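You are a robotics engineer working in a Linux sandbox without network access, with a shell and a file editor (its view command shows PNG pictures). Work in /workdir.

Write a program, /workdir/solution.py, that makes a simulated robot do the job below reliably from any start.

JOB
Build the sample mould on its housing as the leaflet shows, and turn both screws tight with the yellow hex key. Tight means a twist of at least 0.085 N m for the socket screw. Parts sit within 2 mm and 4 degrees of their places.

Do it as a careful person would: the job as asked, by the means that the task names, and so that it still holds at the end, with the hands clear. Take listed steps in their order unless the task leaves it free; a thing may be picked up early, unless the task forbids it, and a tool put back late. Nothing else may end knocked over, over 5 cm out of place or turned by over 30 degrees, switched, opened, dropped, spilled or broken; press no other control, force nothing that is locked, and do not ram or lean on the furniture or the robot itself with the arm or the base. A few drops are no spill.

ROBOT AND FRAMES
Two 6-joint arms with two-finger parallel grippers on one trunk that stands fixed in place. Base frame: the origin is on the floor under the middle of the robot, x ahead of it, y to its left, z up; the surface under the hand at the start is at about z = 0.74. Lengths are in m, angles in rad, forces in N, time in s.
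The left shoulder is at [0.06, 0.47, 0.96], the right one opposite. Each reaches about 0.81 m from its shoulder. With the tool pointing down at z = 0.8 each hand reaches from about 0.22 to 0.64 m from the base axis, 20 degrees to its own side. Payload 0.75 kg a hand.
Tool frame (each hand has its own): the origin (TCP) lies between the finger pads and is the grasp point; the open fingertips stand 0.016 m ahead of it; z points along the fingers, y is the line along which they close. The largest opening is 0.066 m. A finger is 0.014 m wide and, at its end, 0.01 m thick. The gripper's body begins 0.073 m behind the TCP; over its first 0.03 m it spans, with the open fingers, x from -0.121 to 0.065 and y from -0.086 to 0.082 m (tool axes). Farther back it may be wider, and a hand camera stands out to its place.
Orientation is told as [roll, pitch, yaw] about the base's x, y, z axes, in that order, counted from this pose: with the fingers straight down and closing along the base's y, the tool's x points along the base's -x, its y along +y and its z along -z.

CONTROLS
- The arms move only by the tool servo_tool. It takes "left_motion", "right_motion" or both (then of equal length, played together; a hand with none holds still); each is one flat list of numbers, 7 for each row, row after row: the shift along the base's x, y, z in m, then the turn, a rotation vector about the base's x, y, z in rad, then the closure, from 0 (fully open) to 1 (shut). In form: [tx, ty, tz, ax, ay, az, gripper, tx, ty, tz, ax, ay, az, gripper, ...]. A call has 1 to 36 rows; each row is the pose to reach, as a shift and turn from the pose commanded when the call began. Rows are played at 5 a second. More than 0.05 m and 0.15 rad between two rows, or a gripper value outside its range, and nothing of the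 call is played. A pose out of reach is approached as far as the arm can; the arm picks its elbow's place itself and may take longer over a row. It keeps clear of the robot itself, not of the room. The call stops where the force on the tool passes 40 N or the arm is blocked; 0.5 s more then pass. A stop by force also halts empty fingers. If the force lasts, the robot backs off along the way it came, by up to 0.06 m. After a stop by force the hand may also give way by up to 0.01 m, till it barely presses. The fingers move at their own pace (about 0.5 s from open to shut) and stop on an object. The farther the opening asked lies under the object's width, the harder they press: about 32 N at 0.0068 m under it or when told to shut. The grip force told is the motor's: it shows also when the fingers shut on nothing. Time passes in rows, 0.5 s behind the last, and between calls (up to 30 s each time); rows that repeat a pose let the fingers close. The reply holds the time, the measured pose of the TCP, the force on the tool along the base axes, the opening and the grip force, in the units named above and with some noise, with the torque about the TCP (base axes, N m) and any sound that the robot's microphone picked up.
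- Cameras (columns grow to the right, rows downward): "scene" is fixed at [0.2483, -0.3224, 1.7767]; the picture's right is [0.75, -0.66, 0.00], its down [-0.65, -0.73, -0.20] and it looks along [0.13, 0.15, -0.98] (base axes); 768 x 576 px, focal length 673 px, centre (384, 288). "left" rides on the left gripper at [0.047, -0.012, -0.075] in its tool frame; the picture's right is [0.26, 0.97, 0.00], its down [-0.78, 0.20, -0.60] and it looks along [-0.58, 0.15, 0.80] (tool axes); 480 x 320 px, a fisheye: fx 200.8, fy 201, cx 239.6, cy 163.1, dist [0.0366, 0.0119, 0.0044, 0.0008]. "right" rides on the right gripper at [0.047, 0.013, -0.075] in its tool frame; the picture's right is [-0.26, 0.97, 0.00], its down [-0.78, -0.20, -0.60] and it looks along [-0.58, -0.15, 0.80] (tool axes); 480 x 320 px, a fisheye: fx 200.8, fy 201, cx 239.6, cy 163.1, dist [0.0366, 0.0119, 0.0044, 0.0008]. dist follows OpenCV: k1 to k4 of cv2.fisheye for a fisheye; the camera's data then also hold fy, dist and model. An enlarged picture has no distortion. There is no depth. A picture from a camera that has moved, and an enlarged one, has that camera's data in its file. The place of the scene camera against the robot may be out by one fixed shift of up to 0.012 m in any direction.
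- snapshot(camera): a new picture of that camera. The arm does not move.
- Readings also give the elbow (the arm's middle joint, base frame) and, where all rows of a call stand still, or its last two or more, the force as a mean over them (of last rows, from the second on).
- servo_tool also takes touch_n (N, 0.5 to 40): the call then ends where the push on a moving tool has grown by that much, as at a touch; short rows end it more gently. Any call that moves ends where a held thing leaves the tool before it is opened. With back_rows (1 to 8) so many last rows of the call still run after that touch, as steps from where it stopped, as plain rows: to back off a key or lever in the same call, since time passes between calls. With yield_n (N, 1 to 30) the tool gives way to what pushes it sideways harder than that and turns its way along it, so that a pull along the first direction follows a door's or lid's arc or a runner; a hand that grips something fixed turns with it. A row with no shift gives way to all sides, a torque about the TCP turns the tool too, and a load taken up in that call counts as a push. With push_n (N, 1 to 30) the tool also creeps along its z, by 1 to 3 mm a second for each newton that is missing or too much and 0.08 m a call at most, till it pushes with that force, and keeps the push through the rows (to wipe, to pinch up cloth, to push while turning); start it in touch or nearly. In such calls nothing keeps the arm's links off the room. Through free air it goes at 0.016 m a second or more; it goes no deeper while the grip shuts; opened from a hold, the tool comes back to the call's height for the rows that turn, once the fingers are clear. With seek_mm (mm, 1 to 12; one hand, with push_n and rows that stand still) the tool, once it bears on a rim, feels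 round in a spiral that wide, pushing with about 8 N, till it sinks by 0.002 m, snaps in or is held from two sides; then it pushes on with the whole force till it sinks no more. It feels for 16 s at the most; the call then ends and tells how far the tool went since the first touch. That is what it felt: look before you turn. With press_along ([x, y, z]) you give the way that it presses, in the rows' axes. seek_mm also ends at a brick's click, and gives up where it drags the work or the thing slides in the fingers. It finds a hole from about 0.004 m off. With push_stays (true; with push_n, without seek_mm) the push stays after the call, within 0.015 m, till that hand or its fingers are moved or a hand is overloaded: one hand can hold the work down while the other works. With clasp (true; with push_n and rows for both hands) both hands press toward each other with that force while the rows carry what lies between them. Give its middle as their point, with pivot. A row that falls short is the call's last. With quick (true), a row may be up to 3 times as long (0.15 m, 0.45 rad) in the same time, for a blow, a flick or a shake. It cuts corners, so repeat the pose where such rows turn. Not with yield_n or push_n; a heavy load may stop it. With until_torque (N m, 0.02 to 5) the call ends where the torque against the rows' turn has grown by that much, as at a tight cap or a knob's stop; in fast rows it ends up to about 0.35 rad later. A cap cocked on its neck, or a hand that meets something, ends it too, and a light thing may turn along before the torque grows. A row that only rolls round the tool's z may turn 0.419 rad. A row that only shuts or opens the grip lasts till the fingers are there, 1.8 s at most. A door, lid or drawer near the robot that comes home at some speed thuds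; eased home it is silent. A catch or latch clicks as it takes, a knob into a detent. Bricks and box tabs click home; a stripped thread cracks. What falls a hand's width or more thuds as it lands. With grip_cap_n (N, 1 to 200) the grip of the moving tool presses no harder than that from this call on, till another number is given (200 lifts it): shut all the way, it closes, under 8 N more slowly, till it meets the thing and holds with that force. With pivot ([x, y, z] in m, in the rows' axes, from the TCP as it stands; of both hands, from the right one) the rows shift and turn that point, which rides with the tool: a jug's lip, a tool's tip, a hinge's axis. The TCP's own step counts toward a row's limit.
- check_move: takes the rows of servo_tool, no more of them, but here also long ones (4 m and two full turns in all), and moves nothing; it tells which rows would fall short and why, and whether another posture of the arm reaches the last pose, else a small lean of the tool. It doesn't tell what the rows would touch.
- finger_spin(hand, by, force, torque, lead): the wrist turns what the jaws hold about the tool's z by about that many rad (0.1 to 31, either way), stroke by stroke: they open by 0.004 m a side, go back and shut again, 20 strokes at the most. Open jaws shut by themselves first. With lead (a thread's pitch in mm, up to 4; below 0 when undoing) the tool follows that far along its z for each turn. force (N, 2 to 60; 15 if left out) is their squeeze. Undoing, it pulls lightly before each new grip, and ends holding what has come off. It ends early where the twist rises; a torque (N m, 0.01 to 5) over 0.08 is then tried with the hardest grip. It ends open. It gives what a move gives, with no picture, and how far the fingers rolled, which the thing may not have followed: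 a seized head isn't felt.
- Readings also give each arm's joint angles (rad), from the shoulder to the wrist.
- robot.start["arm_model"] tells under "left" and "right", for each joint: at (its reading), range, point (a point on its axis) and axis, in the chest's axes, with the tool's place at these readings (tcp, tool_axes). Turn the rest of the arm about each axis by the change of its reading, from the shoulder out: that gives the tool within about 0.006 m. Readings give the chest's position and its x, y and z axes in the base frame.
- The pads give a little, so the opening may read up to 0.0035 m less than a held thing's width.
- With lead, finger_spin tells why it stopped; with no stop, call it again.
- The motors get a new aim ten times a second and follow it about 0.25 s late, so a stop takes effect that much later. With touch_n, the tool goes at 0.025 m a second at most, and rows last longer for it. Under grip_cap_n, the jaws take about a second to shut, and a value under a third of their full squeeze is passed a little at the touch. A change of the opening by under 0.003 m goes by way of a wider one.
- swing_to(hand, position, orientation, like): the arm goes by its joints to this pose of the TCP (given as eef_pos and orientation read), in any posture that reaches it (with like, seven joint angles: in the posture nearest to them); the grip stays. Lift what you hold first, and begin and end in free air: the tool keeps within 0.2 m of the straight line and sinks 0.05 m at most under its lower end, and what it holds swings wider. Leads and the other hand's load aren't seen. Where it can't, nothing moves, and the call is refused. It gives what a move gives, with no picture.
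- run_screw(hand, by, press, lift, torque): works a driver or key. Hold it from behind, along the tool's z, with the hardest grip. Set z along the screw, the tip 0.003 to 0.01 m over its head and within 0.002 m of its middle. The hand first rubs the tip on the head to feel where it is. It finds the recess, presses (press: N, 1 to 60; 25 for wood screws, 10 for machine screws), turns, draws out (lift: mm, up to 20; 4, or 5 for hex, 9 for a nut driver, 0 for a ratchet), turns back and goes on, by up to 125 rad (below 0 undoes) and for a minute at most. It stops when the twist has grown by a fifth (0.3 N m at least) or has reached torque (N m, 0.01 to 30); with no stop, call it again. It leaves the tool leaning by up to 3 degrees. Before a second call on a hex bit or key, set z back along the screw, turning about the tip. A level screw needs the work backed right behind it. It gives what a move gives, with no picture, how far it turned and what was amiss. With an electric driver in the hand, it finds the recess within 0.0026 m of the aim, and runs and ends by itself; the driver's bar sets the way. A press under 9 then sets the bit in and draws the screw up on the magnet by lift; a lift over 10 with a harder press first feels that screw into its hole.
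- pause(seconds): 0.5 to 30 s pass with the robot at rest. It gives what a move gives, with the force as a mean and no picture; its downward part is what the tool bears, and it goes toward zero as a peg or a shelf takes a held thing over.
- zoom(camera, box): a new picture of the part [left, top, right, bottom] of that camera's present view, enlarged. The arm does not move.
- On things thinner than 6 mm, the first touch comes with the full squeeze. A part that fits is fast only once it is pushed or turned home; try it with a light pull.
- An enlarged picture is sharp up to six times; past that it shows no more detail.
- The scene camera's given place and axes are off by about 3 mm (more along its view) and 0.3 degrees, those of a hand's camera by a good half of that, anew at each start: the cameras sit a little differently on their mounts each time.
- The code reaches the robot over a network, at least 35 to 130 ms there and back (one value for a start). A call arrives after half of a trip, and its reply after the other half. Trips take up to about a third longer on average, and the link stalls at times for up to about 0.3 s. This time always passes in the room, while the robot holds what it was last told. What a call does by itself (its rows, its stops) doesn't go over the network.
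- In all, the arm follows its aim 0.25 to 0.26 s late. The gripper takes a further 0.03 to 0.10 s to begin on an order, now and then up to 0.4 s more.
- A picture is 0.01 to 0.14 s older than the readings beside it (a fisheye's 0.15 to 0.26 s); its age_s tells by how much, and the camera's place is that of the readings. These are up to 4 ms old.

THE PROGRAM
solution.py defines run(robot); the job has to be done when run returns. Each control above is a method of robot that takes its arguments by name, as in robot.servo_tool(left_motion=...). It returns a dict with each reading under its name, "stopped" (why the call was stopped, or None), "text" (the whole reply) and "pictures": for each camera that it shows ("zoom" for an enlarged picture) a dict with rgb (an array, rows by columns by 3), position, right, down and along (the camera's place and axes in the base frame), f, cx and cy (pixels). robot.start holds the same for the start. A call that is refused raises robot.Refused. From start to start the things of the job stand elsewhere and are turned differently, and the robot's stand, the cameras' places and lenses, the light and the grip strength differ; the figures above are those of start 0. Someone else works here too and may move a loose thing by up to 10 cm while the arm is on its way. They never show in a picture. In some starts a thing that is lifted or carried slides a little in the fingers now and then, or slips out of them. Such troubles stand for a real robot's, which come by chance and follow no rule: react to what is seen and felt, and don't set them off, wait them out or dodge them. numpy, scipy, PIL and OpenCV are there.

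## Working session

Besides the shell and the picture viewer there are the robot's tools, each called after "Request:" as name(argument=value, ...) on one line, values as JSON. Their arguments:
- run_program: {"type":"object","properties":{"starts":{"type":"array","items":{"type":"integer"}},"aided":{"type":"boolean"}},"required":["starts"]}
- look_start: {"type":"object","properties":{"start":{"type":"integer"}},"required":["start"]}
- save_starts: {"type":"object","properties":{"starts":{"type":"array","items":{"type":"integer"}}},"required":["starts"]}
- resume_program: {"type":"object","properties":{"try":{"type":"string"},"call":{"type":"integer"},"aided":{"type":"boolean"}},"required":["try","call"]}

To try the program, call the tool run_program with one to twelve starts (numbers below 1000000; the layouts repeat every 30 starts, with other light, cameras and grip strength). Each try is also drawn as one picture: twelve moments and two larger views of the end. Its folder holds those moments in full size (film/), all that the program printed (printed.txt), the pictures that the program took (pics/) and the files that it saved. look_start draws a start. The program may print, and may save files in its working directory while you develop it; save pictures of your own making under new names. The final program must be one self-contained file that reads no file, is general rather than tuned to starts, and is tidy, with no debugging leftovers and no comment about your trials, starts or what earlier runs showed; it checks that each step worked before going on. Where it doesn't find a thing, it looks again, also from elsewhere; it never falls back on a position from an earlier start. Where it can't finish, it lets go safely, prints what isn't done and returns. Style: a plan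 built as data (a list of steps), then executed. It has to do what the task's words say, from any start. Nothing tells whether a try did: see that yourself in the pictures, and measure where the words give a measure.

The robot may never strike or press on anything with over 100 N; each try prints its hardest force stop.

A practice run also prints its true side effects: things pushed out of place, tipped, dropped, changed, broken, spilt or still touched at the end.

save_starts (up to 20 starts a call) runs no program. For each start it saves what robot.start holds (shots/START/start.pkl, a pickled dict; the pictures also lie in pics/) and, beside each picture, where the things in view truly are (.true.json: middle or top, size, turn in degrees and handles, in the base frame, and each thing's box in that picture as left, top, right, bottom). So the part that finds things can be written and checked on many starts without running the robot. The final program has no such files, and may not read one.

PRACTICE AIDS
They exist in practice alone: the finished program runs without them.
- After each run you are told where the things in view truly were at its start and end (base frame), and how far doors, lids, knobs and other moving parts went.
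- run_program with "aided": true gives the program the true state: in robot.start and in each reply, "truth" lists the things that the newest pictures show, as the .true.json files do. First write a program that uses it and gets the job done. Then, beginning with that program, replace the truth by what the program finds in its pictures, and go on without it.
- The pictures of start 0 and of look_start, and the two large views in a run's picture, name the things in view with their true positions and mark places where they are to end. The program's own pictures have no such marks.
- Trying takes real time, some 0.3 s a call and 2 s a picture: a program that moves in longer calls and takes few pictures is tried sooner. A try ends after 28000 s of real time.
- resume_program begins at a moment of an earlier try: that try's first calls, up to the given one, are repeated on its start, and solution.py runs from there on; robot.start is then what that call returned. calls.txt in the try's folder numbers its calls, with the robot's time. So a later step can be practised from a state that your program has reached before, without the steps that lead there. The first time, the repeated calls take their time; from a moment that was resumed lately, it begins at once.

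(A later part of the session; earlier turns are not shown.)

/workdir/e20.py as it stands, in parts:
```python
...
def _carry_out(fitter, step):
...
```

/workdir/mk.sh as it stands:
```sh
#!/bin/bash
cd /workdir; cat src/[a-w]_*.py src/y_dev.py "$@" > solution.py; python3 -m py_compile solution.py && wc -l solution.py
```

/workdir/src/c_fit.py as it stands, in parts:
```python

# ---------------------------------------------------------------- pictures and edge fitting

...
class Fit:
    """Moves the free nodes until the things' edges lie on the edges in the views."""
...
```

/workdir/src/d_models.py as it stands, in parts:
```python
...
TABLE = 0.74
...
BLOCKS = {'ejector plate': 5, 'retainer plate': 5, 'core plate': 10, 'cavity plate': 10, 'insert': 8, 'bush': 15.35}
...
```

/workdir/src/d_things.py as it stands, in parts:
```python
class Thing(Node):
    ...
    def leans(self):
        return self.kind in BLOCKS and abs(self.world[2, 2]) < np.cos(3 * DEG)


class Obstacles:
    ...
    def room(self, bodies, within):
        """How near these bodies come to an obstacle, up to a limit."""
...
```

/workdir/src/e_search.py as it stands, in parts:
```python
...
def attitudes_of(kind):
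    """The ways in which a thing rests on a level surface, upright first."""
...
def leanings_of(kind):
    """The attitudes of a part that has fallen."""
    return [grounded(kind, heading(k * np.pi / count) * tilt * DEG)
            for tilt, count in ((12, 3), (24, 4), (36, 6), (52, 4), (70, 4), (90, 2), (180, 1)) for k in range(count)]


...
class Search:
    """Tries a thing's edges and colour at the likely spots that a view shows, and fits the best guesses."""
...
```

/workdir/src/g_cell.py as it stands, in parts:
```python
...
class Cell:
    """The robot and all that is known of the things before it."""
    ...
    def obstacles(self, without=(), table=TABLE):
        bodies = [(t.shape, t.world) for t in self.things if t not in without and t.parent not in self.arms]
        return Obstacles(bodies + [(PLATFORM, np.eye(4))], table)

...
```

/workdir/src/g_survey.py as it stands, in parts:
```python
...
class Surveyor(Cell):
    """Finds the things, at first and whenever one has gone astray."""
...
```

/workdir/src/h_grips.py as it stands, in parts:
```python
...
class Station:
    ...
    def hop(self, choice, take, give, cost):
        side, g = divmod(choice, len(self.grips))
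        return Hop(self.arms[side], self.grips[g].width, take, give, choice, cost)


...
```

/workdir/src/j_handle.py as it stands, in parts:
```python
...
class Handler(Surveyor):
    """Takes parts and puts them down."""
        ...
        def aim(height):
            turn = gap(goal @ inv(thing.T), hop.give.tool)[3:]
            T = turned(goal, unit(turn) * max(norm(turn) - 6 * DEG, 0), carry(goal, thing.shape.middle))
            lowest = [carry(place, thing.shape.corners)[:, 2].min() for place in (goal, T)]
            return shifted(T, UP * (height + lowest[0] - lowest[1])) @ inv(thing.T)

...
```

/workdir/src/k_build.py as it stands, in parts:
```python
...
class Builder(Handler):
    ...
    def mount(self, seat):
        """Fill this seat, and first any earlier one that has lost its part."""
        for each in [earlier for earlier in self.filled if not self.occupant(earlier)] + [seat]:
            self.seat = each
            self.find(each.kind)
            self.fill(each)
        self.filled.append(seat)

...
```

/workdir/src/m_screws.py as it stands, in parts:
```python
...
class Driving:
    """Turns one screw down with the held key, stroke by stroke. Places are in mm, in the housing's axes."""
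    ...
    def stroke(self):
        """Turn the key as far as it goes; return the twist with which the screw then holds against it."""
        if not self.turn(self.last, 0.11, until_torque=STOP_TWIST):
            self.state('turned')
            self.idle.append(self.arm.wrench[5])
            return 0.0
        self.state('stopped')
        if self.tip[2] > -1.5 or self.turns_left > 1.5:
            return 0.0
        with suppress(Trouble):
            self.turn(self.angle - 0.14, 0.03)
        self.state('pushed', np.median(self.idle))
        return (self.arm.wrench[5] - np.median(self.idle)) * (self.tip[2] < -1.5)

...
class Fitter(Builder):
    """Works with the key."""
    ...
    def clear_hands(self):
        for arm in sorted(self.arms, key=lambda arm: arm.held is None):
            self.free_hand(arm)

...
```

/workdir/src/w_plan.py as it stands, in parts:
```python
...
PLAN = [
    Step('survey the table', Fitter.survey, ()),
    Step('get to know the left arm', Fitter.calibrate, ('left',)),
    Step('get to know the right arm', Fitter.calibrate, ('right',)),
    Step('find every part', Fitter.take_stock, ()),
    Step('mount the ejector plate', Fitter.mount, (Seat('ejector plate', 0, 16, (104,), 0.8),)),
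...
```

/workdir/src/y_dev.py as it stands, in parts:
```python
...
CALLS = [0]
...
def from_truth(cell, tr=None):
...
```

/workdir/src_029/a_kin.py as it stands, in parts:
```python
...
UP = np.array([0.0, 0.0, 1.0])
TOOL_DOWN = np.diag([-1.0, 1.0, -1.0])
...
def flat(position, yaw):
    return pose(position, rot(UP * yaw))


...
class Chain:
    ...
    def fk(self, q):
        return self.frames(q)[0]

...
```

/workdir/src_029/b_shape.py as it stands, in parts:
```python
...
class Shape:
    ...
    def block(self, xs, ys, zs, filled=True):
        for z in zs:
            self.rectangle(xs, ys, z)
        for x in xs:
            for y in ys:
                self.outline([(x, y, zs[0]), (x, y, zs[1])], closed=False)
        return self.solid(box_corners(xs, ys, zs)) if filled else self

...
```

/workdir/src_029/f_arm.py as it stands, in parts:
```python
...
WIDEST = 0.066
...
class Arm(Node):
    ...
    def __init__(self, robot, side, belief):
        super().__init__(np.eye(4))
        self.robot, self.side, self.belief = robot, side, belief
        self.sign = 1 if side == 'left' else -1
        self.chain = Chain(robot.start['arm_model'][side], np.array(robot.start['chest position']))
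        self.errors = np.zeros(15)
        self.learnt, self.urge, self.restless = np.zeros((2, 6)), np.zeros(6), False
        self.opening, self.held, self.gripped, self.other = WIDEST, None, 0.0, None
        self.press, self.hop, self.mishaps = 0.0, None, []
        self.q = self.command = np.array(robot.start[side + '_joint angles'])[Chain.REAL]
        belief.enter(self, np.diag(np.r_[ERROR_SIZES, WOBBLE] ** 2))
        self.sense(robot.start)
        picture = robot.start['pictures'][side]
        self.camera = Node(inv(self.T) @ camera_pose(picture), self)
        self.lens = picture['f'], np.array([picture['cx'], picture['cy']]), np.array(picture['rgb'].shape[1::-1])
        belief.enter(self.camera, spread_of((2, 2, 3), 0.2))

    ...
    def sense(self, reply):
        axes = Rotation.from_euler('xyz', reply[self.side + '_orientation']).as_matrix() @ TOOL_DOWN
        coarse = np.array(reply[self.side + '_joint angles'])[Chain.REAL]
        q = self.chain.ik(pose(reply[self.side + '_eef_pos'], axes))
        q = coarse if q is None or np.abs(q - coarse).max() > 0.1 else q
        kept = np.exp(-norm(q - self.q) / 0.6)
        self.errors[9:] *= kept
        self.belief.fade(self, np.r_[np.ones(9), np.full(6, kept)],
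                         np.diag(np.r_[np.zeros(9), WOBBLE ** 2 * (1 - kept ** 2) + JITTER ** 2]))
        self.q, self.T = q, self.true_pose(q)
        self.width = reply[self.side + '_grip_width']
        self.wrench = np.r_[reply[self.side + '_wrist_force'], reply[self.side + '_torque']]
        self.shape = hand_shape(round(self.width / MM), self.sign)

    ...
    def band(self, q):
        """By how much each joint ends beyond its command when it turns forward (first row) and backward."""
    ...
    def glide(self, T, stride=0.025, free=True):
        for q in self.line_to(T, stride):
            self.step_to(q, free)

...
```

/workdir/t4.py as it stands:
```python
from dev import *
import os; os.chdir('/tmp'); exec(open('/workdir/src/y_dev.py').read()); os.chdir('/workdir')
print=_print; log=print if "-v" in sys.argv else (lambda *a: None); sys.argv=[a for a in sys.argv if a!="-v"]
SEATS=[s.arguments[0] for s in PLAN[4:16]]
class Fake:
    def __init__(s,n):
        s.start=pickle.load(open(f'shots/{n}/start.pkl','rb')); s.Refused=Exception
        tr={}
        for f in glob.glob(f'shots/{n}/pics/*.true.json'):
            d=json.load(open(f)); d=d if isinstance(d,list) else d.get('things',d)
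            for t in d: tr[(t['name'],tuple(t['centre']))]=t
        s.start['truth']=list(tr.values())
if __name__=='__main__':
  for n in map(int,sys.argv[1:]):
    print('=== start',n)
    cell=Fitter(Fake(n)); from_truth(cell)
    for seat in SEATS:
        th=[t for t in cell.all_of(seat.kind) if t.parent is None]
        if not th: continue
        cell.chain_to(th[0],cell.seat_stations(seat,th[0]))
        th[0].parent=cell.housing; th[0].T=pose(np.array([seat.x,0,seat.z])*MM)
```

```bash
cd /workdir; cat dev.py; sed -i 's/return self.kind in BLOCKS and abs(self.world\[2, 2\]) < np.cos(3 \* DEG)/return self.kind in BLOCKS and bool(abs(self.world[2, 2]) < np.cos(3 * DEG))/' src/d_things.py; tail -3 src/d_things.py; grep -n "leans" src/d_things.py
cat > smoke.py <<'EOF'
"""Runs the whole plan against a toy robot with made-up perception, only to find exceptions. usage: smoke.py LAYOUT SEED FAILRATE"""
from t4 import *
import t4, sys
n, seed, P = int(sys.argv[1]), int(sys.argv[2]), float(sys.argv[3]); rng = np.random.default_rng(seed)
G = sys.modules['t4'].__dict__; D = Fitter.mount.__globals__
class Refused(Exception): pass
class Toy(Fake):
    def __init__(s, n):
        super().__init__(n); s.Refused = Refused; s.block = {}; s.n = 0; s.tz = 0; s.w = dict(left=WIDEST, right=WIDEST); s.driving = None
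    def reply(s, stopped=None):
        s.n += 1; CALLS[0] = s.n; r = dict(stopped=stopped, text='', pictures={})
        for a in s.cell.arms:
            T = a.chain.fk(s.q[a.side]); k = a.side
            r.update({k + '_eef_pos': T[:3, 3], k + '_orientation': Rotation.from_matrix(T[:3, :3] @ TOOL_DOWN).as_euler('xyz'), k + '_joint angles': np.insert(s.q[k], 2, 0), k + '_grip_width': s.w[k], k + '_wrist_force': np.zeros(3), k + '_torque': UP * s.tz})
        return r
    def move(s, a, c):
        b = a.band(s.q[a.side]) - a.learnt; s.q[a.side] = np.clip(s.q[a.side], c + b[0], c + b[1])
    def servo_tool(s, **k):
        a = s.cell.arms['right_motion' in k]; m = np.reshape(k[a.side + '_motion'], (-1, 7)); assert np.isfinite(m).all() and len(m) <= 36
        s.move(a, a.command); o = (1 - m[-1, 6]) * WIDEST
        if o > s.block.get(a.side, 0) + .002: s.block[a.side] = 0
        if a.held and a.held.kind != 'key' and len(m) > 6 and rng.random() < P * 3: s.block[a.side] = 0; s.fall(a.held)
        s.w[a.side] = max(o, s.block.get(a.side, 0)); s.tz = 0
        if a.press and s.driving.turns_left < .02: s.tz = 1; return s.reply('torque' if 'until_torque' in k else None)
        return s.reply('force' if rng.random() < P / 10 else None)
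    def fall(s, t):
        for _ in range(100):
            at = t.middle * [1, 1, 0] + UP * TABLE + np.r_[rng.normal(size=2) * .06, 0]
            A = leanings_of(t.kind) if t.kind in BLOCKS else attitudes_of(t.kind); A = A[rng.integers(len(A))] if rng.random() < .5 else np.eye(4)
            T = flat(at, rng.random() * 6) @ A
            if s.cell.obstacles([t], 0).room([(t.shape, T)], .01) > 0.002: break
        t.fell = T
    def swing_to(s, hand, like, **k):
        s.move(s.cell.arms[hand == 'right'], np.delete(like, 2)); return s.reply('force' if rng.random() < P / 20 else None)
    def snapshot(s, camera):
        r = s.reply(); r['pictures']['scene'] = s.start['pictures']['scene']; return r
    def zoom(s, camera, box):
        r = s.reply(); r['pictures']['zoom'] = dict(rgb=np.full((576, 768, 3), 100, np.uint8), f=500, cx=384, cy=288); return r
toy = Toy(n); cell = toy.cell = Fitter(toy); toy.q = {a.side: a.q.copy() for a in cell.arms}; from_truth(cell); GONE = []
def fine(s, *a, **k):
    q = .2 if rng.random() < P else .8 + .1 * rng.random()
    s.seen = dict.fromkeys(s.things, 200); s.support = dict.fromkeys(s.things, 200 * q); s.covariance = s.prior * .5; return s
Fit.run = Fit.fine = fine
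_rec = Handler.reconsider
def rec(s, thing, view):
    T = thing.T; _rec(s, thing, view)
    if rng.random() > P: thing.T = T
Handler.reconsider = rec
class Things(list):
    def remove(s, t):
        super().remove(t)
        if not getattr(t, 'ghost', 0): GONE.append((t.kind, getattr(t, 'fell', t.world)))
cell.things = Things(cell.things)
def find(s, kind, known, fallen=False):
    for k, (kk, T) in enumerate(GONE):
        if kk == kind and rng.random() < .7: GONE.pop(k); return [(1.1, T)]
    return []
Search.find = find
_th = Handler.take_hold
def th(s, thing, hop):
    g = hop.arm.grip
    def grip(o, *a):
        if o < hop.width: toy.block[hop.arm.side] = hop.width - .0005
        return g(o, *a)
    hop.arm.grip = grip
    try: _th(s, thing, hop)
    finally: del hop.arm.grip
Handler.take_hold = th
_dr = Driving.__init__
def dr(s, *a): _dr(s, *a); toy.driving = s
Driving.__init__ = dr
_sink = Driving.sink
def sink(s):
    ok = _sink(s); s.arm.glide(s.aim(-2), free=False); return ok
Driving.sink = sink
Surveyor.seek = _seek; Surveyor.scan = _scan; Cell.zoom = _zoom
for step in PLAN:
    ok = _carry_out(cell, step) if 0 else t4._carry_out(cell, step)
    _p(step.title, ok, toy.n, f'{time.process_time():.0f}s', flush=True)
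    if not ok: cell.clear_hands(); break
EOF
sed -i 's/^import t4, sys/import t4, sys, builtins; _p = builtins.print; _seek, _scan, _zoom = t4._seek, t4._scan, t4._zoom/' smoke.py
OMP_NUM_THREADS=1 timeout 500 python3 smoke.py 1 0 0 2>&1 | tail -40
```

```text
import pickle, sys, json, time, glob
ARGV=list(sys.argv)
from PIL import Image
from mont import mont
for _f in sorted(glob.glob('/workdir/src/[a-w]_*.py')): exec(compile(open(_f).read(),_f,'exec'))
np.set_printoptions(precision=4,suppress=True,linewidth=170)
def overlay(view,things,blockers=(),scale=2,crop=None):
    im=cv2.resize(view.rgb.astype(np.uint8),None,fx=scale,fy=scale,interpolation=cv2.INTER_CUBIC)
    for t in things:
        tr=Trace(view,t,list(things)+list(blockers),[],3)
        for p in tr.pixels: cv2.circle(im,tuple(np.round(((p+0.5)*scale-0.5)*16).astype(int).tolist()),12,(255,0,255),-1,cv2.LINE_AA,4)
    return Image.fromarray(im)
def mmdeg(g): return np.round(np.r_[g[:3]/MM,g[3:]/DEG],2)
def plot(series,w=700,h=170,title=''):
    im=np.full((h,w,3),255,np.uint8); cols=[(0,0,220),(220,0,0),(0,150,0),(200,130,0),(150,0,150),(0,150,150)]
    lo=min(np.nanmin(s) for s in series); hi=max(np.nanmax(s) for s in series); hi=max(hi,lo+1e-6)
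    st=10**np.floor(np.log10((hi-lo)/2)); st*=1 if (hi-lo)/st<8 else 2 if (hi-lo)/st<15 else 5
    Y=lambda v:(h-6-(v-lo)/(hi-lo)*(h-12))
    for g in np.arange(np.ceil(lo/st)*st,hi,st):
        cv2.line(im,(0,int(Y(g))),(w,int(Y(g))),(215,215,215)); cv2.putText(im,f'{g:g}'[:6],(0,int(Y(g))),0,.35,(0,0,0))
    for s,c in zip(series,cols):
        P=np.c_[30+np.arange(len(s))*(w-35)/max(1,len(s)-1),Y(np.asarray(s,float))]
        cv2.polylines(im,[(P*16).astype(np.int32)],False,c,1,cv2.LINE_AA,4)
    cv2.putText(im,title,(40,12),0,.45,(0,0,0)); return Image.fromarray(im)
def log(*a):
    if '-v' in ARGV: print(*a)
                within = min(within, other.distance(carry(other_back @ T, shape.skeleton), reach),
                             shape.distance(carry(back @ place, other.skeleton), reach))
        return within
17:    def leans(self):
survey the table True 19 2s
get to know the left arm True 29 3s
get to know the right arm True 40 4s
find every part True 40 4s
mount the ejector plate True 157 9s
stand the first ejector pin True 221 16s
stand the second ejector pin True 285 23s
mount the retainer plate True 410 34s
mount the first return spring True 485 42s
mount the second return spring True 558 47s
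mount the core plate True 632 50s
set the core insert in True 694 52s
mount the cavity plate True 752 53s
set the sprue bush in True 867 59s
set the first screw in True 921 64s
set the second screw in True 980 65s
Traceback (most recent call last):
  File "/workdir/smoke.py", line 78, in <module>
    ok = _carry_out(cell, step) if 0 else t4._carry_out(cell, step)
                                          ~~~~~~~~~~~~~^^^^^^^^^^^^
  File "/workdir/src/w_plan.py", line 38, in carry_out
    step.action(fitter, *step.arguments)
    ~~~~~~~~~~~^^^^^^^^^^^^^^^^^^^^^^^^^
  File "/workdir/src/m_screws.py", line 211, in tighten
    Driving(self, self.the_key().parent, self.screws()[number]).run()
    ~~~~~~~~~~~~~~~~~~~~~~~~~~~~~~~~~~~~~~~~~~~~~~~~~~~~~~~~~~~~~~~^^
  File "/workdir/src/m_screws.py", line 161, in run
    self.state('measured')
    ~~~~~~~~~~^^^^^^^^^^^^
  File "<string>", line 130, in state
AttributeError: 'Toy' object has no attribute 'truth'
```

```bash
cd /workdir; sed -i 's/s.driving = None$/s.driving = None; s.truth = None/' smoke.py
export OMP_NUM_THREADS=1
(timeout 550 python3 smoke.py 1 0 0 > /tmp/s1.txt 2>&1; timeout 400 python3 smoke.py 5 2 0.02 > /tmp/s3.txt 2>&1) & timeout 550 python3 smoke.py 6 1 0.02 > /tmp/s2.txt 2>&1; wait; tail -n 8 /tmp/s1.txt; tail -n 50 /tmp/s2.txt | cut -c1-150;  tail -n 50 /tmp/s3.txt | cut -c1-150
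```

```text
mount the cavity plate True 752 58s
set the sprue bush in True 867 65s
set the first screw in True 921 69s
set the second screw in True 980 71s
tighten the first screw True 1301 78s
tighten the second screw True 1564 83s
put the key back True 1597 84s
take the hands away True 1599 84s
survey the table True 19 2s
get to know the left arm True 29 3s
get to know the right arm True 40 4s
find every part True 40 4s
Trouble at "mount the ejector plate": the ejector plate has left the left hand
mount the ejector plate True 172 11s
stand the first ejector pin True 235 20s
stand the second ejector pin True 297 26s
Trouble at "mount the retainer plate": the retainer plate is not where it was
mount the retainer plate True 449 34s
mount the first return spring True 524 44s
Trouble at "mount the second return spring": the spring is not seen where it should be
mount the second return spring True 678 74s
mount the core plate True 804 79s
set the core insert in True 908 83s
Trouble at "mount the cavity plate": the cavity plate is not where it was
Trouble at "mount the cavity plate": the cavity plate is not where it was
Trouble at "mount the cavity plate": the right hand was stopped: force
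mount the cavity plate True 1115 91s
set the sprue bush in True 1173 92s
set the first screw in True 1230 95s
set the second screw in True 1290 97s
Trouble at "tighten the first screw": the key is not where it was
tighten the first screw True 1970 109s
Trouble at "tighten the second screw": the key is not seen where it should be
Trouble at "tighten the second screw": the key is not seen where it should be
tighten the second screw True 2414 119s
put the key back True 2449 120s
take the hands away True 2451 120s
survey the table True 19 2s
get to know the left arm True 29 2s
get to know the right arm True 40 3s
find every part True 40 3s
mount the ejector plate True 157 7s
stand the first ejector pin True 218 13s
stand the second ejector pin True 282 20s
mount the retainer plate True 414 32s
mount the first return spring True 488 40s
mount the second return spring True 556 44s
mount the core plate True 681 47s
set the core insert in True 743 50s
mount the cavity plate True 805 52s
set the sprue bush in True 866 54s
set the first screw in True 923 58s
set the second screw in True 982 60s
tighten the first screw True 1313 66s
tighten the second screw True 1575 70s
put the key back True 1608 71s
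take the hands away True 1610 71s
```

```bash
cd /workdir; export OMP_NUM_THREADS=1
(for s in "1 11" "9 13"; do timeout 170 python3 smoke.py $s 0.08 > "/tmp/sm_${s// /_}.txt" 2>&1; done) & (for s in "6 12" "12 14"; do timeout 170 python3 smoke.py $s 0.08 > "/tmp/sm_${s// /_}.txt" 2>&1; done); wait; for f in /tmp/sm_*; do echo == $f; grep -c Trouble $f; grep -A30 Traceback $f || tail -n 4 $f | cut -c1-150; done
```

```text
== /tmp/sm_12_14.txt
10
mount the retainer plate True 609 96s
Trouble at "mount the first return spring": the spring has left the right hand
Trouble at "mount the first return spring": the spring has left the left hand
mount the first return spring True 744 156s
== /tmp/sm_1_11.txt
10
Trouble at "mount the retainer plate": the retainer plate is not where it was
Trouble at "mount the retainer plate": the retainer plate is not where it was
Trouble at "mount the retainer plate": the retainer plate is not where it was
mount the retainer plate False 950 104s
== /tmp/sm_6_12.txt
9
Trouble at "mount the retainer plate": the right hand was stopped: force
Trouble at "mount the retainer plate": no retainer plate is to be seen
Trouble at "mount the retainer plate": no retainer plate is to be seen
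mount the retainer plate False 1011 145s
== /tmp/sm_9_13.txt
6
Trouble at "stand the first ejector pin": the right hand was stopped: force
Trouble at "stand the first ejector pin": the pin has left the right hand
Trouble at "stand the first ejector pin": the pin has left the right hand
stand the first ejector pin True 394 69s
```

```bash
cd /workdir; ./mk.sh e20.py; rm -rf runs/030_* runs/031_*/pics; df -h /workdir | tail -1
```

```text
2952 solution.py
/dev/vda        252G  4.1G   78G   6% /
```

Request:
run_program(starts=[20,21,22,23,24,901,906,913])

```text
start 20: the program ran to its end; ended at 922 s after 771 calls; force stops 0; side effects: none; picture: runs/032_start20/film.png
truly, at the start (base frame, m): ejector plate middle [0.332, -0.262, 0.745], turned 34.0 degrees; retainer plate middle [0.337, 0.101, 0.745], turned 101.0 degrees; core plate middle [0.582, -0.048, 0.75], turned 86.0 degrees; core insert middle [0.592, -0.178, 0.748], turned -41.0 degrees; cavity plate middle [0.636, -0.603, 0.75], turned -39.0 degrees; sprue bush middle [0.616, -0.364, 0.753], turned 101.0 degrees; ejector pin middle [0.33, -0.045, 0.78], turned -90.0 degrees; return spring middle [0.35, -0.408, 0.754], turned 45.0 degrees; ejector pin middle [0.33, -0.082, 0.78], turned -90.0 degrees; return spring middle [0.353, 0.108, 0.764], turned -161.0 degrees; socket screw middle [0.432, -0.532, 0.75], turned -114.0 degrees; socket screw middle [0.245, -0.532, 0.75], turned 35.0 degrees
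truly, at the end (base frame, m): ejector plate middle [0.5, -0.25, 0.761], turned -90.0 degrees; retainer plate middle [0.5, -0.25, 0.771], turned 90.0 degrees; core plate middle [0.582, -0.048, 0.75], turned 86.0 degrees; core insert middle [0.31, -0.262, 0.748], turned -176.0 degrees; cavity plate middle [0.636, -0.603, 0.75], turned -39.0 degrees; sprue bush middle [0.616, -0.364, 0.753], turned 101.0 degrees; ejector pin middle [0.5, -0.237, 0.796], turned -137.0 degrees; return spring middle [0.501, -0.288, 0.79], turned 90.0 degrees; ejector pin middle [0.5, -0.263, 0.796], turned 76.0 degrees; return spring middle [0.501, -0.212, 0.79], turned 135.0 degrees; socket screw middle [0.432, -0.532, 0.75], turned -114.0 degrees; socket screw middle [0.245, -0.532, 0.75], turned 35.0 degrees; t-handle hex key middle [0.42, -0.63, 0.796], turned -90.0 degrees
343 mount the retainer plate the right hand cannot reach that far
667 mount the core plate the insert has left the right hand
668 mount the core plate the right hand was stopped: stopped (right hand): the held t
686 mount the core plate no grip leads the core plate to its place
703 mount the core plate no grip leads the core plate to its place
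720 mount the core plate no grip leads the core plate to its place
737 mount the core plate no grip leads the core plate to its place
754 mount the core plate no grip leads the core plate to its place
771 mount the core plate no grip leads the core plate to its place
Not done: mount the core plate; set the core insert in; mount the cavity plate; set the sprue bush in; set the
calls 771 time 860 cpu 287

start 21: the program ran to its end; ended at 2484 s after 1835 calls; force stops 0; side effects: none; picture: runs/032_start21/film.png
truly, at the start (base frame, m): ejector plate middle [0.473, 0.155, 0.745], turned -8.0 degrees; retainer plate middle [0.319, 0.226, 0.745], turned 28.0 degrees; core plate middle [0.48, 0.307, 0.75], turned 140.0 degrees; core insert middle [0.334, 0.017, 0.748], turned 76.0 degrees; cavity plate middle [0.521, -0.369, 0.75], turned -65.0 degrees; sprue bush middle [0.392, -0.159, 0.752], turned -175.0 degrees; ejector pin middle [0.28, 0.155, 0.78], turned -90.0 degrees; return spring middle [0.217, 0.008, 0.754], turned -13.0 degrees; ejector pin middle [0.28, 0.118, 0.78], turned -90.0 degrees; return spring middle [0.429, 0.156, 0.764], turned -137.0 degrees; socket screw middle [0.345, -0.02, 0.75], turned -16.0 degrees; socket screw middle [0.411, -0.229, 0.75], turned 30.0 degrees
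truly, at the end (base frame, m): ejector plate middle [0.45, -0.05, 0.761], turned -90.0 degrees; retainer plate middle [0.45, -0.05, 0.771], turned 90.0 degrees; core plate middle [0.45, -0.05, 0.816], turned 90.0 degrees; core insert middle [0.45, -0.05, 0.826], turned 90.0 degrees; cavity plate middle [0.45, -0.05, 0.836], turned 90.0 degrees; sprue bush middle [0.45, -0.05, 0.848], turned -90.0 degrees; ejector pin middle [0.45, -0.037, 0.796], turned 167.0 degrees; return spring middle [0.45, -0.088, 0.79], turned -103.0 degrees; ejector pin middle [0.45, -0.063, 0.796], turned 149.0 degrees; return spring middle [0.45, -0.012, 0.79], turned -62.0 degrees; socket screw middle [0.45, -0.032, 0.85], turned 24.0 degrees; socket screw middle [0.45, -0.068, 0.85], turned 91.0 degrees; t-handle hex key middle [0.37, -0.431, 0.796], turned -91.0 degrees
741 mount the cavity plate the cavity plate has left the right hand
787 set the sprue bush in the bush is not where it was
815 set the sprue bush in the bush is not where it was
1177 tighten the first screw the key has slid in the fingers
1642 tighten the second screw the key is not seen where it should be
The mould is built and both screws are tight.
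calls 1835 time 2484 cpu 530

start 22: the program ran to its end; ended at 2792 s after 1976 calls; force stops 0; side effects: none; picture: runs/032_start22/film.png
truly, at the start (base frame, m): ejector plate middle [0.235, 0.253, 0.745], turned 56.0 degrees; retainer plate middle [0.33, 0.035, 0.745], turned 166.0 degrees; core plate middle [0.48, -0.011, 0.75], turned 142.0 degrees; core insert middle [0.302, -0.358, 0.748], turned -60.0 degrees; cavity plate middle [0.262, -0.272, 0.75], turned 1.0 degrees; sprue bush middle [0.333, -0.447, 0.753], turned 60.0 degrees; ejector pin middle [0.23, 0.005, 0.78], turned -90.0 degrees; return spring middle [0.319, -0.007, 0.754], turned -75.0 degrees; ejector pin middle [0.23, -0.032, 0.78], turned -90.0 degrees; return spring middle [0.249, -0.194, 0.754], turned -29.0 degrees; socket screw middle [0.413, -0.477, 0.75], turned -39.0 degrees; socket screw middle [0.439, -0.363, 0.75], turned -114.0 degrees; t-handle hex key middle [0.32, -0.58, 0.796], turned -90.0 degrees; leaflet middle [0.691, -0.256, 0.873], turned -94.0 degrees
truly, at the end (base frame, m): ejector plate middle [0.4, -0.2, 0.761], turned -90.0 degrees; retainer plate middle [0.4, -0.2, 0.771], turned -90.0 degrees; core plate middle [0.4, -0.2, 0.816], turned 90.0 degrees; core insert middle [0.4, -0.2, 0.826], turned 90.0 degrees; cavity plate middle [0.4, -0.2, 0.836], turned 89.0 degrees; sprue bush middle [0.4, -0.2, 0.848], turned 89.0 degrees; ejector pin middle [0.4, -0.187, 0.796], turned -165.0 degrees; return spring middle [0.4, -0.237, 0.79], turned 75.0 degrees; ejector pin middle [0.4, -0.213, 0.796], turned 1.0 degrees; return spring middle [0.4, -0.161, 0.79], turned -104.0 degrees; socket screw middle [0.4, -0.218, 0.85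], turned 82.0 degrees; socket screw middle [0.4, -0.182, 0.85], turned -39.0 degrees; t-handle hex key middle [0.321, -0.58, 0.796], turned -90.0 degrees
538 mount the retainer plate the left hand cannot reach that far
565 mount the retainer plate the left hand cannot reach that far
591 mount the retainer plate the left hand cannot reach that far
618 mount the retainer plate the left hand cannot reach that far
760 mount the retainer plate the retainer plate has left the left hand
1164 mount the core plate the right hand has no free path
1678 tighten the first screw the key has slid in the fingers
The mould is built and both screws are tight.
calls 1976 time 2792 cpu 547

start 23: the program ran to its end; ended at 1055 s after 775 calls; force stops 0; side effects: none; picture: runs/032_start23/film.png
truly, at the start (base frame, m): ejector plate middle [0.37, -0.037, 0.745], turned -72.0 degrees; retainer plate middle [0.529, -0.096, 0.745], turned 135.0 degrees; core plate middle [0.575, 0.085, 0.75], turned 11.0 degrees; core insert middle [0.247, -0.359, 0.748], turned 129.0 degrees; cavity plate middle [0.631, -0.604, 0.75], turned -156.0 degrees; sprue bush middle [0.322, -0.307, 0.753], turned -12.0 degrees; ejector pin middle [0.28, -0.045, 0.78], turned -90.0 degrees; return spring middle [0.244, 0.061, 0.754], turned 12.0 degrees; ejector pin middle [0.28, -0.082, 0.78], turned -90.0 degrees; return spring middle [0.564, -0.01, 0.754], turned 136.0 degrees; socket screw middle [0.402, -0.641, 0.75], turned 70.0 degrees; socket screw middle [0.57, -0.502, 0.75], turned -152.0 degrees; t-handle hex key middle [0.37, -0.63, 0.796], turned -90.0 degrees
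truly, at the end (base frame, m): ejector plate middle [0.45, -0.25, 0.761], turned -90.0 degrees; retainer plate middle [0.362, 0.201, 0.79], turned 30.0 degrees; core plate middle [0.575, 0.085, 0.75], turned 11.0 degrees; core insert middle [0.247, -0.359, 0.748], turned 129.0 degrees; cavity plate middle [0.631, -0.604, 0.75], turned -156.0 degrees; sprue bush middle [0.322, -0.307, 0.753], turned -12.0 degrees; ejector pin middle [0.45, -0.237, 0.796], turned -105.0 degrees; return spring middle [0.244, 0.061, 0.754], turned 12.0 degrees; ejector pin middle [0.45, -0.263, 0.796], turned 45.0 degrees; return spring middle [0.564, -0.01, 0.754], turned 136.0 degrees; socket screw middle [0.402, -0.641, 0.75], turned 70.0 degrees; socket screw middle [0.57, -0.502, 0.75], turned -152.0 degrees; t-handle hex key middle [0.37, -0.63, 0.796], turned -90.0 degrees
359 mount the retainer plate the right hand cannot reach that far
386 mount the retainer plate the left hand cannot reach that far
413 mount the retainer plate the right hand cannot reach that far
568 mount the retainer plate the left hand cannot reach that far
596 mount the retainer plate the left hand cannot reach that far
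626 mount the retainer plate the left hand cannot reach that far
652 mount the retainer plate the left hand cannot reach that far
771 mount the retainer plate the left hand cannot reach that far
Not done: mount the retainer plate; mount the first return spring; mount the second return spring; mount the c
calls 775 time 1054 cpu 255

start 24: the program ran to its end; ended at 1653 s after 1199 calls; force stops 0; side effects: none; picture: runs/032_start24/film.png
truly, at the start (base frame, m): ejector plate middle [0.261, 0.174, 0.745], turned -111.0 degrees; retainer plate middle [0.356, 0.01, 0.745], turned 8.0 degrees; core plate middle [0.507, 0.094, 0.75], turned 84.0 degrees; core insert middle [0.379, -0.345, 0.748], turned 67.0 degrees; cavity plate middle [0.548, -0.324, 0.75], turned -109.0 degrees; sprue bush middle [0.245, -0.233, 0.753], turned -86.0 degrees; ejector pin middle [0.28, 0.005, 0.78], turned -90.0 degrees; return spring middle [0.322, -0.103, 0.75], turned -90.0 degrees; ejector pin middle [0.28, -0.032, 0.78], turned -90.0 degrees; return spring middle [0.539, -0.113, 0.754], turned -25.0 degrees; socket screw middle [0.198, -0.451, 0.75], turned -113.0 degrees
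truly, at the end (base frame, m): ejector plate middle [0.45, -0.2, 0.761], turned -90.0 degrees; retainer plate middle [0.45, -0.2, 0.771], turned 90.0 degrees; core plate middle [0.45, -0.2, 0.816], turned 90.0 degrees; core insert middle [0.45, -0.2, 0.826], turned -90.0 degrees; cavity plate middle [0.45, -0.2, 0.836], turned -90.0 degrees; sprue bush middle [0.449, -0.2, 0.848], turned 88.0 degrees; ejector pin middle [0.45, -0.187, 0.796], turned -103.0 degrees; return spring middle [0.45, -0.162, 0.79], turned 77.0 degrees; ejector pin middle [0.45, -0.213, 0.796], turned 46.0 degrees; socket screw middle [0.198, -0.451, 0.75], turned -113.0 degrees; socket screw middle [0.449, -0.218, 0.855], turned -1.0 degrees; t-handle hex key middle [0.37, -0.58, 0.796], turned -90.0 degrees
360 mount the retainer plate the left hand cannot reach that far
388 mount the retainer plate the left hand cannot reach that far
1077 set the second screw in no grip leads the screw to its place
1097 set the second screw in no grip leads the screw to its place
1114 set the second screw in no grip leads the screw to its place
1131 set the second screw in no grip leads the screw to its place
1148 set the second screw in no grip leads the screw to its place
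1165 set the second screw in no grip leads the screw to its place
1182 set the second screw in no grip leads the screw to its place
1199 set the second screw in no grip leads the screw to its place
Not done: set the second screw in; tighten the first screw; tighten the second screw; put the key back; take t
calls 1199 time 1502 cpu 514

start 901: the program ran to its end; ended at 857 s after 768 calls; force stops 1, the hardest at 40 N; side effects: none; picture: runs/032_start901/film.png
truly, at the start (base frame, m): ejector plate middle [0.346, 0.322, 0.745], turned -133.0 degrees; retainer plate middle [0.429, 0.164, 0.745], turned -141.0 degrees; core plate middle [0.595, 0.175, 0.75], turned 119.0 degrees; core insert middle [0.382, -0.122, 0.748], turned -49.0 degrees; cavity plate middle [0.419, -0.335, 0.75], turned 124.0 degrees; sprue bush middle [0.47, 0.063, 0.753], turned -29.0 degrees; ejector pin middle [0.33, 0.105, 0.78], turned -90.0 degrees; return spring middle [0.286, 0.036, 0.754], turned 99.0 degrees; ejector pin middle [0.33, 0.068, 0.78], turned -90.0 degrees; return spring middle [0.395, 0.072, 0.754], turned 45.0 degrees; socket screw middle [0.497, -0.236, 0.75], turned -119.0 degrees; socket screw middle [0.26, -0.254, 0.75], turned -127.0 degrees; t-handle hex key middle [0.42, -0.48, 0.796], turned -90.0 degrees
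truly, at the end (base frame, m): ejector plate middle [0.401, 0.077, 0.765], turned 131.0 degrees; retainer plate middle [0.423, 0.37, 0.745], turned -108.0 degrees; core plate middle [0.595, 0.175, 0.75], turned 119.0 degrees; core insert middle [0.382, -0.122, 0.748], turned -49.0 degrees; cavity plate middle [0.419, -0.335, 0.75], turned 124.0 degrees; sprue bush middle [0.271, 0.205, 0.753], turned -119.0 degrees; ejector pin middle [0.379, 0.129, 0.744], turned 134.0 degrees; return spring middle [0.286, 0.036, 0.754], turned 99.0 degrees; ejector pin middle [0.364, 0.204, 0.744], turned -44.0 degrees; return spring middle [0.272, 0.304, 0.754], turned -72.0 degrees; socket screw middle [0.497, -0.236, 0.75], turned -119.0 degrees; socket screw middle [0.26, -0.254, 0.75], turned -127.0 degrees; t-handle hex key middle [0.42, -0.48, 0.796], turned -90.0 degrees
184 mount the ejector plate the left hand was stopped: stopped (left hand): the force on
249 mount the ejector plate the left hand missed the spring
534 mount the ejector plate the pin is not where it was
557 mount the ejector plate the pin is not where it was
597 mount the ejector plate the pin is not where it was
632 mount the ejector plate no grip leads the ejector plate to its place
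666 mount the ejector plate no grip leads the ejector plate to its place
700 mount the ejector plate no grip leads the ejector plate to its place
734 mount the ejector plate no grip leads the ejector plate to its place
768 mount the ejector plate no grip leads the ejector plate to its place
Not done: mount the ejector plate; stand the first ejector pin; stand the second ejector pin; mount the retain
calls 768 time 773 cpu 414

start 906: the program ran to its end; ended at 918 s after 539 calls; force stops 0; side effects: md ejector is still touched; picture: runs/032_start906/film.png
truly, at the start (base frame, m): ejector plate middle [0.573, 0.119, 0.745], turned -17.0 degrees; retainer plate middle [0.463, 0.258, 0.745], turned -24.0 degrees; core plate middle [0.657, 0.297, 0.75], turned 176.0 degrees; core insert middle [0.521, -0.325, 0.748], turned -14.0 degrees; cavity plate middle [0.394, -0.578, 0.75], turned 7.0 degrees; sprue bush middle [0.39, -0.14, 0.753], turned 97.0 degrees; ejector pin middle [0.38, 0.105, 0.78], turned -90.0 degrees; return spring middle [0.41, 0.091, 0.754], turned -8.0 degrees; ejector pin middle [0.38, 0.068, 0.78], turned -90.0 degrees; return spring middle [0.517, 0.209, 0.754], turned -143.0 degrees; socket screw middle [0.504, -0.347, 0.75], turned -53.0 degrees; t-handle hex key middle [0.47, -0.48, 0.796], turned -90.0 degrees
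truly, at the end (base frame, m): ejector plate middle [0.138, -0.07, 0.095], turned -27.0 degrees; retainer plate middle [0.463, 0.258, 0.745], turned -24.0 degrees; core plate middle [0.657, 0.297, 0.75], turned 176.0 degrees; core insert middle [0.521, -0.325, 0.748], turned -14.0 degrees; cavity plate middle [0.394, -0.578, 0.75], turned 7.0 degrees; sprue bush middle [0.401, -0.175, 0.752], turned -67.0 degrees; ejector pin middle [0.38, 0.105, 0.78], turned -90.0 degrees; return spring middle [0.41, 0.091, 0.754], turned -8.0 degrees; ejector pin middle [0.38, 0.068, 0.78], turned -90.0 degrees; return spring middle [0.517, 0.209, 0.754], turned -143.0 degrees; socket screw middle [0.504, -0.347, 0.75], turned -53.0 degrees
208 mount the ejector plate the ejector plate has left the right hand
391 mount the ejector plate the ejector plate is not where it was
436 mount the ejector plate no grip leads the ejector plate to its place
454 mount the ejector plate no grip leads the ejector plate to its place
471 mount the ejector plate no grip leads the ejector plate to its place
488 mount the ejector plate no grip leads the ejector plate to its place
505 mount the ejector plate no grip leads the ejector plate to its place
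522 mount the ejector plate no grip leads the ejector plate to its place
539 mount the ejector plate no grip leads the ejector plate to its place
Not done: mount the ejector plate; stand the first ejector pin; stand the second ejector pin; mount the retain
calls 539 time 846 cpu 534

start 913: the program ran to its end; ended at 1248 s after 940 calls; force stops 0; side effects: none; picture: runs/032_start913/film.png
truly, at the start (base frame, m): ejector plate middle [0.336, 0.226, 0.745], turned -95.0 degrees; retainer plate middle [0.468, 0.239, 0.745], turned 65.0 degrees; core plate middle [0.568, 0.067, 0.75], turned 43.0 degrees; core insert middle [0.266, -0.136, 0.748], turned 144.0 degrees; cavity plate middle [0.361, -0.202, 0.75], turned -68.0 degrees; sprue bush middle [0.618, -0.237, 0.753], turned -63.0 degrees; ejector pin middle [0.33, 0.055, 0.78], turned -90.0 degrees; return spring middle [0.334, 0.217, 0.764], turned -135.0 degrees; ejector pin middle [0.33, 0.018, 0.78], turned -90.0 degrees; return spring middle [0.599, -0.159, 0.754], turned -139.0 degrees; socket screw middle [0.271, -0.446, 0.75], turned -26.0 degrees; socket screw middle [0.38, -0.301, 0.75], turned 152.0 degrees
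truly, at the end (base frame, m): ejector plate middle [0.5, -0.15, 0.761], turned 90.0 degrees; retainer plate middle [0.468, 0.239, 0.745], turned 65.0 degrees; core plate middle [0.568, 0.067, 0.75], turned 43.0 degrees; core insert middle [0.259, -0.133, 0.748], turned 149.0 degrees; cavity plate middle [0.361, -0.203, 0.75], turned -68.0 degrees; sprue bush middle [0.618, -0.237, 0.753], turned -63.0 degrees; ejector pin middle [0.5, -0.163, 0.796], turned -88.0 degrees; return spring middle [0.442, -0.405, 0.754], turned -126.0 degrees; ejector pin middle [0.397, -0.009, 0.744], turned -65.0 degrees; return spring middle [0.599, -0.159, 0.754], turned -139.0 degrees; socket screw middle [0.271, -0.446, 0.75], turned -26.0 degrees; socket screw middle [0.38, -0.301, 0.75], turned 152.0 degrees; t-handle hex key middle [0.42, -0.53, 0.796], turned -90.0 degrees
379 mount the ejector plate the ejector plate is not where it was
820 stand the second ejector pin no grip leads the pin to its place
838 stand the second ejector pin no grip leads the pin to its place
855 stand the second ejector pin no grip leads the pin to its place
872 stand the second ejector pin no grip leads the pin to its place
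889 stand the second ejector pin no grip leads the pin to its place
906 stand the second ejector pin no grip leads the pin to its place
923 stand the second ejector pin no grip leads the pin to its place
940 stand the second ejector pin no grip leads the pin to its place
Not done: stand the second ejector pin; mount the retainer plate; mount the first return spring; mount the sec
calls 940 time 1215 cpu 523
```

```bash
cd /workdir; cat lg.py; python3 lg.py 032_start23 320 420 | cut -c1-260 | head -90
```

```text
import sys,re
# compact log view: lg.py run [from_call [to_call]] [-l] 
a=[x for x in sys.argv[1:] if not x.startswith('-')]; full='-l' in sys.argv; nofit='-n' in sys.argv
lo=int(a[1]) if len(a)>1 else 0; hi=int(a[2]) if len(a)>2 else 1e9
buf=[]
def flush():
    if buf: print('   lower',' '.join(buf)); buf.clear()
for l in open(f'/workdir/runs/{a[0]}/log.txt'):
    m=re.match(r'\[(\d+) ',l)
    if m and not lo<=int(m.group(1))<=hi: continue
    if ' lower ' in l and not full:
        v=[float(x) for x in re.findall(r'-?\d+\.?\d*',l.split('lower')[1])]
        buf.append(f'{v[0]:.1f}({(v[1]**2+v[2]**2)**.5:.1f})'); continue
    if ' fit ' in l:
        if nofit: continue
        if not full:
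            l=re.sub(r"\['(\d+)_.*?\]",r'',l); h,_,t=l.partition('|'); l=h[:75]+'|'+t
    flush(); print(re.sub(r' +',' ',l.rstrip())[:230])
flush()
[323 501s] grip left 41.0 -> 49.9 [-0.22 0.59 -0.21 0.17 0.06 0.09]
[328 504s] fit Q=0.96 cpu=0.2 retaine:0.96/437 |
[328 504s] fit Q=0.96 cpu=0.2 retaine:0.96/438 |
[328 504s] fit Q=0.96 cpu=0.2 pin rac:0.89/58 retaine:0.96/437 | left[0.8, -0.2, 0.3, 0.0, 0.1, -0.0]
[332 514s] fit Q=0.92 cpu=0.1 retaine:0.92/428 |
[332 514s] fit Q=0.92 cpu=0.3 retaine:0.92/428 |
[332 514s] fit Q=0.89 cpu=0.6 housing:0.78/92 key sta:0.81/22 retaine:0.92| left[-0.4, 0.4, -1.0, -0.0, -0.1, 0.1]
[337 519s] fit Q=0.92 cpu=0.1 retaine:0.92/429 |
[337 519s] fit Q=0.92 cpu=0.3 retaine:0.92/429 |
[337 519s] fit Q=0.89 cpu=0.6 housing:0.77/89 key sta:0.78/20 retaine:0.92|
[341 524s] grip left 64.0 -> 63.7 [ 0.41 -0.18 -0.3 -0. -0.02 0.17]
[347 528s] fit Q=0.91 cpu=0.3 retaine:0.91/303 | left[0.6, -0.1, -0.0, 0.1, -0.0, -0.2]
[347 528s] fit Q=0.91 cpu=0.2 retaine:0.91/303 |
[347 528s] fit Q=0.25 cpu=0.1 retaine:0.25/122 | retaine[-4.9, -6.4, -6.2, -8.6, 8.6, 2.7] left[-0.0, -1.1, -0.2, -0.0, 0.0, -0.1]
[347 528s] fit Q=0.91 cpu=0.2 retaine:0.91/290 |
[347 528s] reconsider retainer plate [(143, np.float64(0.91), 90), (144, np.float64(0.91), 90), (138, np.float64(0.91), 90)]
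[347 528s] fit Q=0.83 cpu=0.7 housing:0.75/203 key sta:0.78/24 cavity :0.6|
[347 528s] chain retainer plate cpu=0.2 right G[6.0, 0.0, 19.0] [0.36, 0.2] dir[0.47, 0.81, -0.34] op64 -> [0.45, -0.25] dir[0.0, 0.34, -0.94] op57
[359 556s] fit Q=0.91 cpu=0.3 retaine:0.91/294 | retaine[0.0, -0.2, 0.8, 0.3, 0.0, -0.0] right[0.0, 0.1, 0.6, 0.0, -0.1, 0.0]
[359 556s] fit Q=0.91 cpu=0.3 retaine:0.91/294 | retaine[0.3, -0.2, 1.4, 0.4, 0.2, -0.0]
[359 556s] fit Q=0.18 cpu=0.1 retaine:0.18/169 | retaine[-4.4, -4.4, 3.5, 0.7, -1.2, 0.8]
[359 556s] fit Q=0.91 cpu=0.2 retaine:0.91/307 |
[359 556s] reconsider retainer plate [(141, np.float64(0.91), 90), (140, np.float64(0.91), 90), (145, np.float64(0.91), 90)]
[359 556s] fit Q=0.91 cpu=0.1 retaine:0.91/307 |
[359 556s] PRINT Trouble mount the retainer plate the right hand cannot reach that far
[359 556s] CHECKPOINT trouble359 359
[380 571s] chain retainer plate cpu=1.5 left G[6.0, 0.0, 19.0] [0.36, 0.19] dir[-0.47, -0.82, -0.34] op64 -> [0.36, -0.0] dir[-0.0, -0.34, -0.94] op64 ; right G[-2.0, 0.0, 20.0] [0.36, -0.0] dir[0.0, 0.34, -0.94] op64 -> [0.45, -0
[386 585s] fit Q=0.92 cpu=0.3 retaine:0.92/288 | retaine[0.1, -0.3, 0.8, -0.1, 0.3, 0.1]
[386 585s] fit Q=0.92 cpu=0.2 retaine:0.92/288 | retaine[-0.1, -0.5, 1.1, -0.1, 0.5, 0.1]
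[386 585s] fit Q=0.21 cpu=0.1 retaine:0.21/141 | retaine[-5.2, 4.3, 3.8, -6.6, 0.6, -1.3]
[386 585s] fit Q=0.92 cpu=0.1 retaine:0.92/306 |
[386 585s] reconsider retainer plate [(140, np.float64(0.92), 90), (140, np.float64(0.92), 90), (149, np.float64(0.92), 90)]
[386 585s] fit Q=0.85 cpu=0.4 housing:0.77/187 key sta:0.79/24 cavity :0.4| retaine[0.6, 0.5, -0.4, -0.1, 0.1, 0.2] left[-0.4, -0.7, -0.6, 0.0, -0.1, 0.2]
[386 585s] PRINT Trouble mount the retainer plate the left hand cannot reach that far
[386 585s] CHECKPOINT trouble386 386
[407 596s] chain retainer plate cpu=0.1 right G[-18.0, 0.0, 20.0] [0.36, 0.2] dir[0.38, 0.67, -0.64] op64 -> [0.45, -0.25] dir[0.0, 0.64, -0.77] op57
[413 614s] fit Q=0.94 cpu=0.2 retaine:0.94/485 | retaine[-0.1, -0.6, 1.3, -0.2, -0.0, 0.0] right[1.0, -0.3, -0.1, 0.0, 0.1, -0.0]
[413 614s] fit Q=0.94 cpu=0.2 retaine:0.94/485 | retaine[-0.9, -0.8, 1.8, -0.2, 0.0, -0.0]
[413 614s] fit Q=0.15 cpu=0.1 retaine:0.15/464 | retaine[7.0, 4.4, 2.0, 1.9, -4.6, 0.8] right[0.7, 0.4, 0.5, -0.0, 0.1, -0.0]
[413 614s] fit Q=0.94 cpu=0.2 retaine:0.94/492 |
[413 614s] reconsider retainer plate [(242, np.float64(0.94), 90), (242, np.float64(0.94), 90), (245, np.float64(0.94), 90)]
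[413 614s] fit Q=0.94 cpu=0.1 retaine:0.94/492 |
[413 614s] PRINT Trouble mount the retainer plate the right hand cannot reach that far
[413 614s] CHECKPOINT trouble413 413
```

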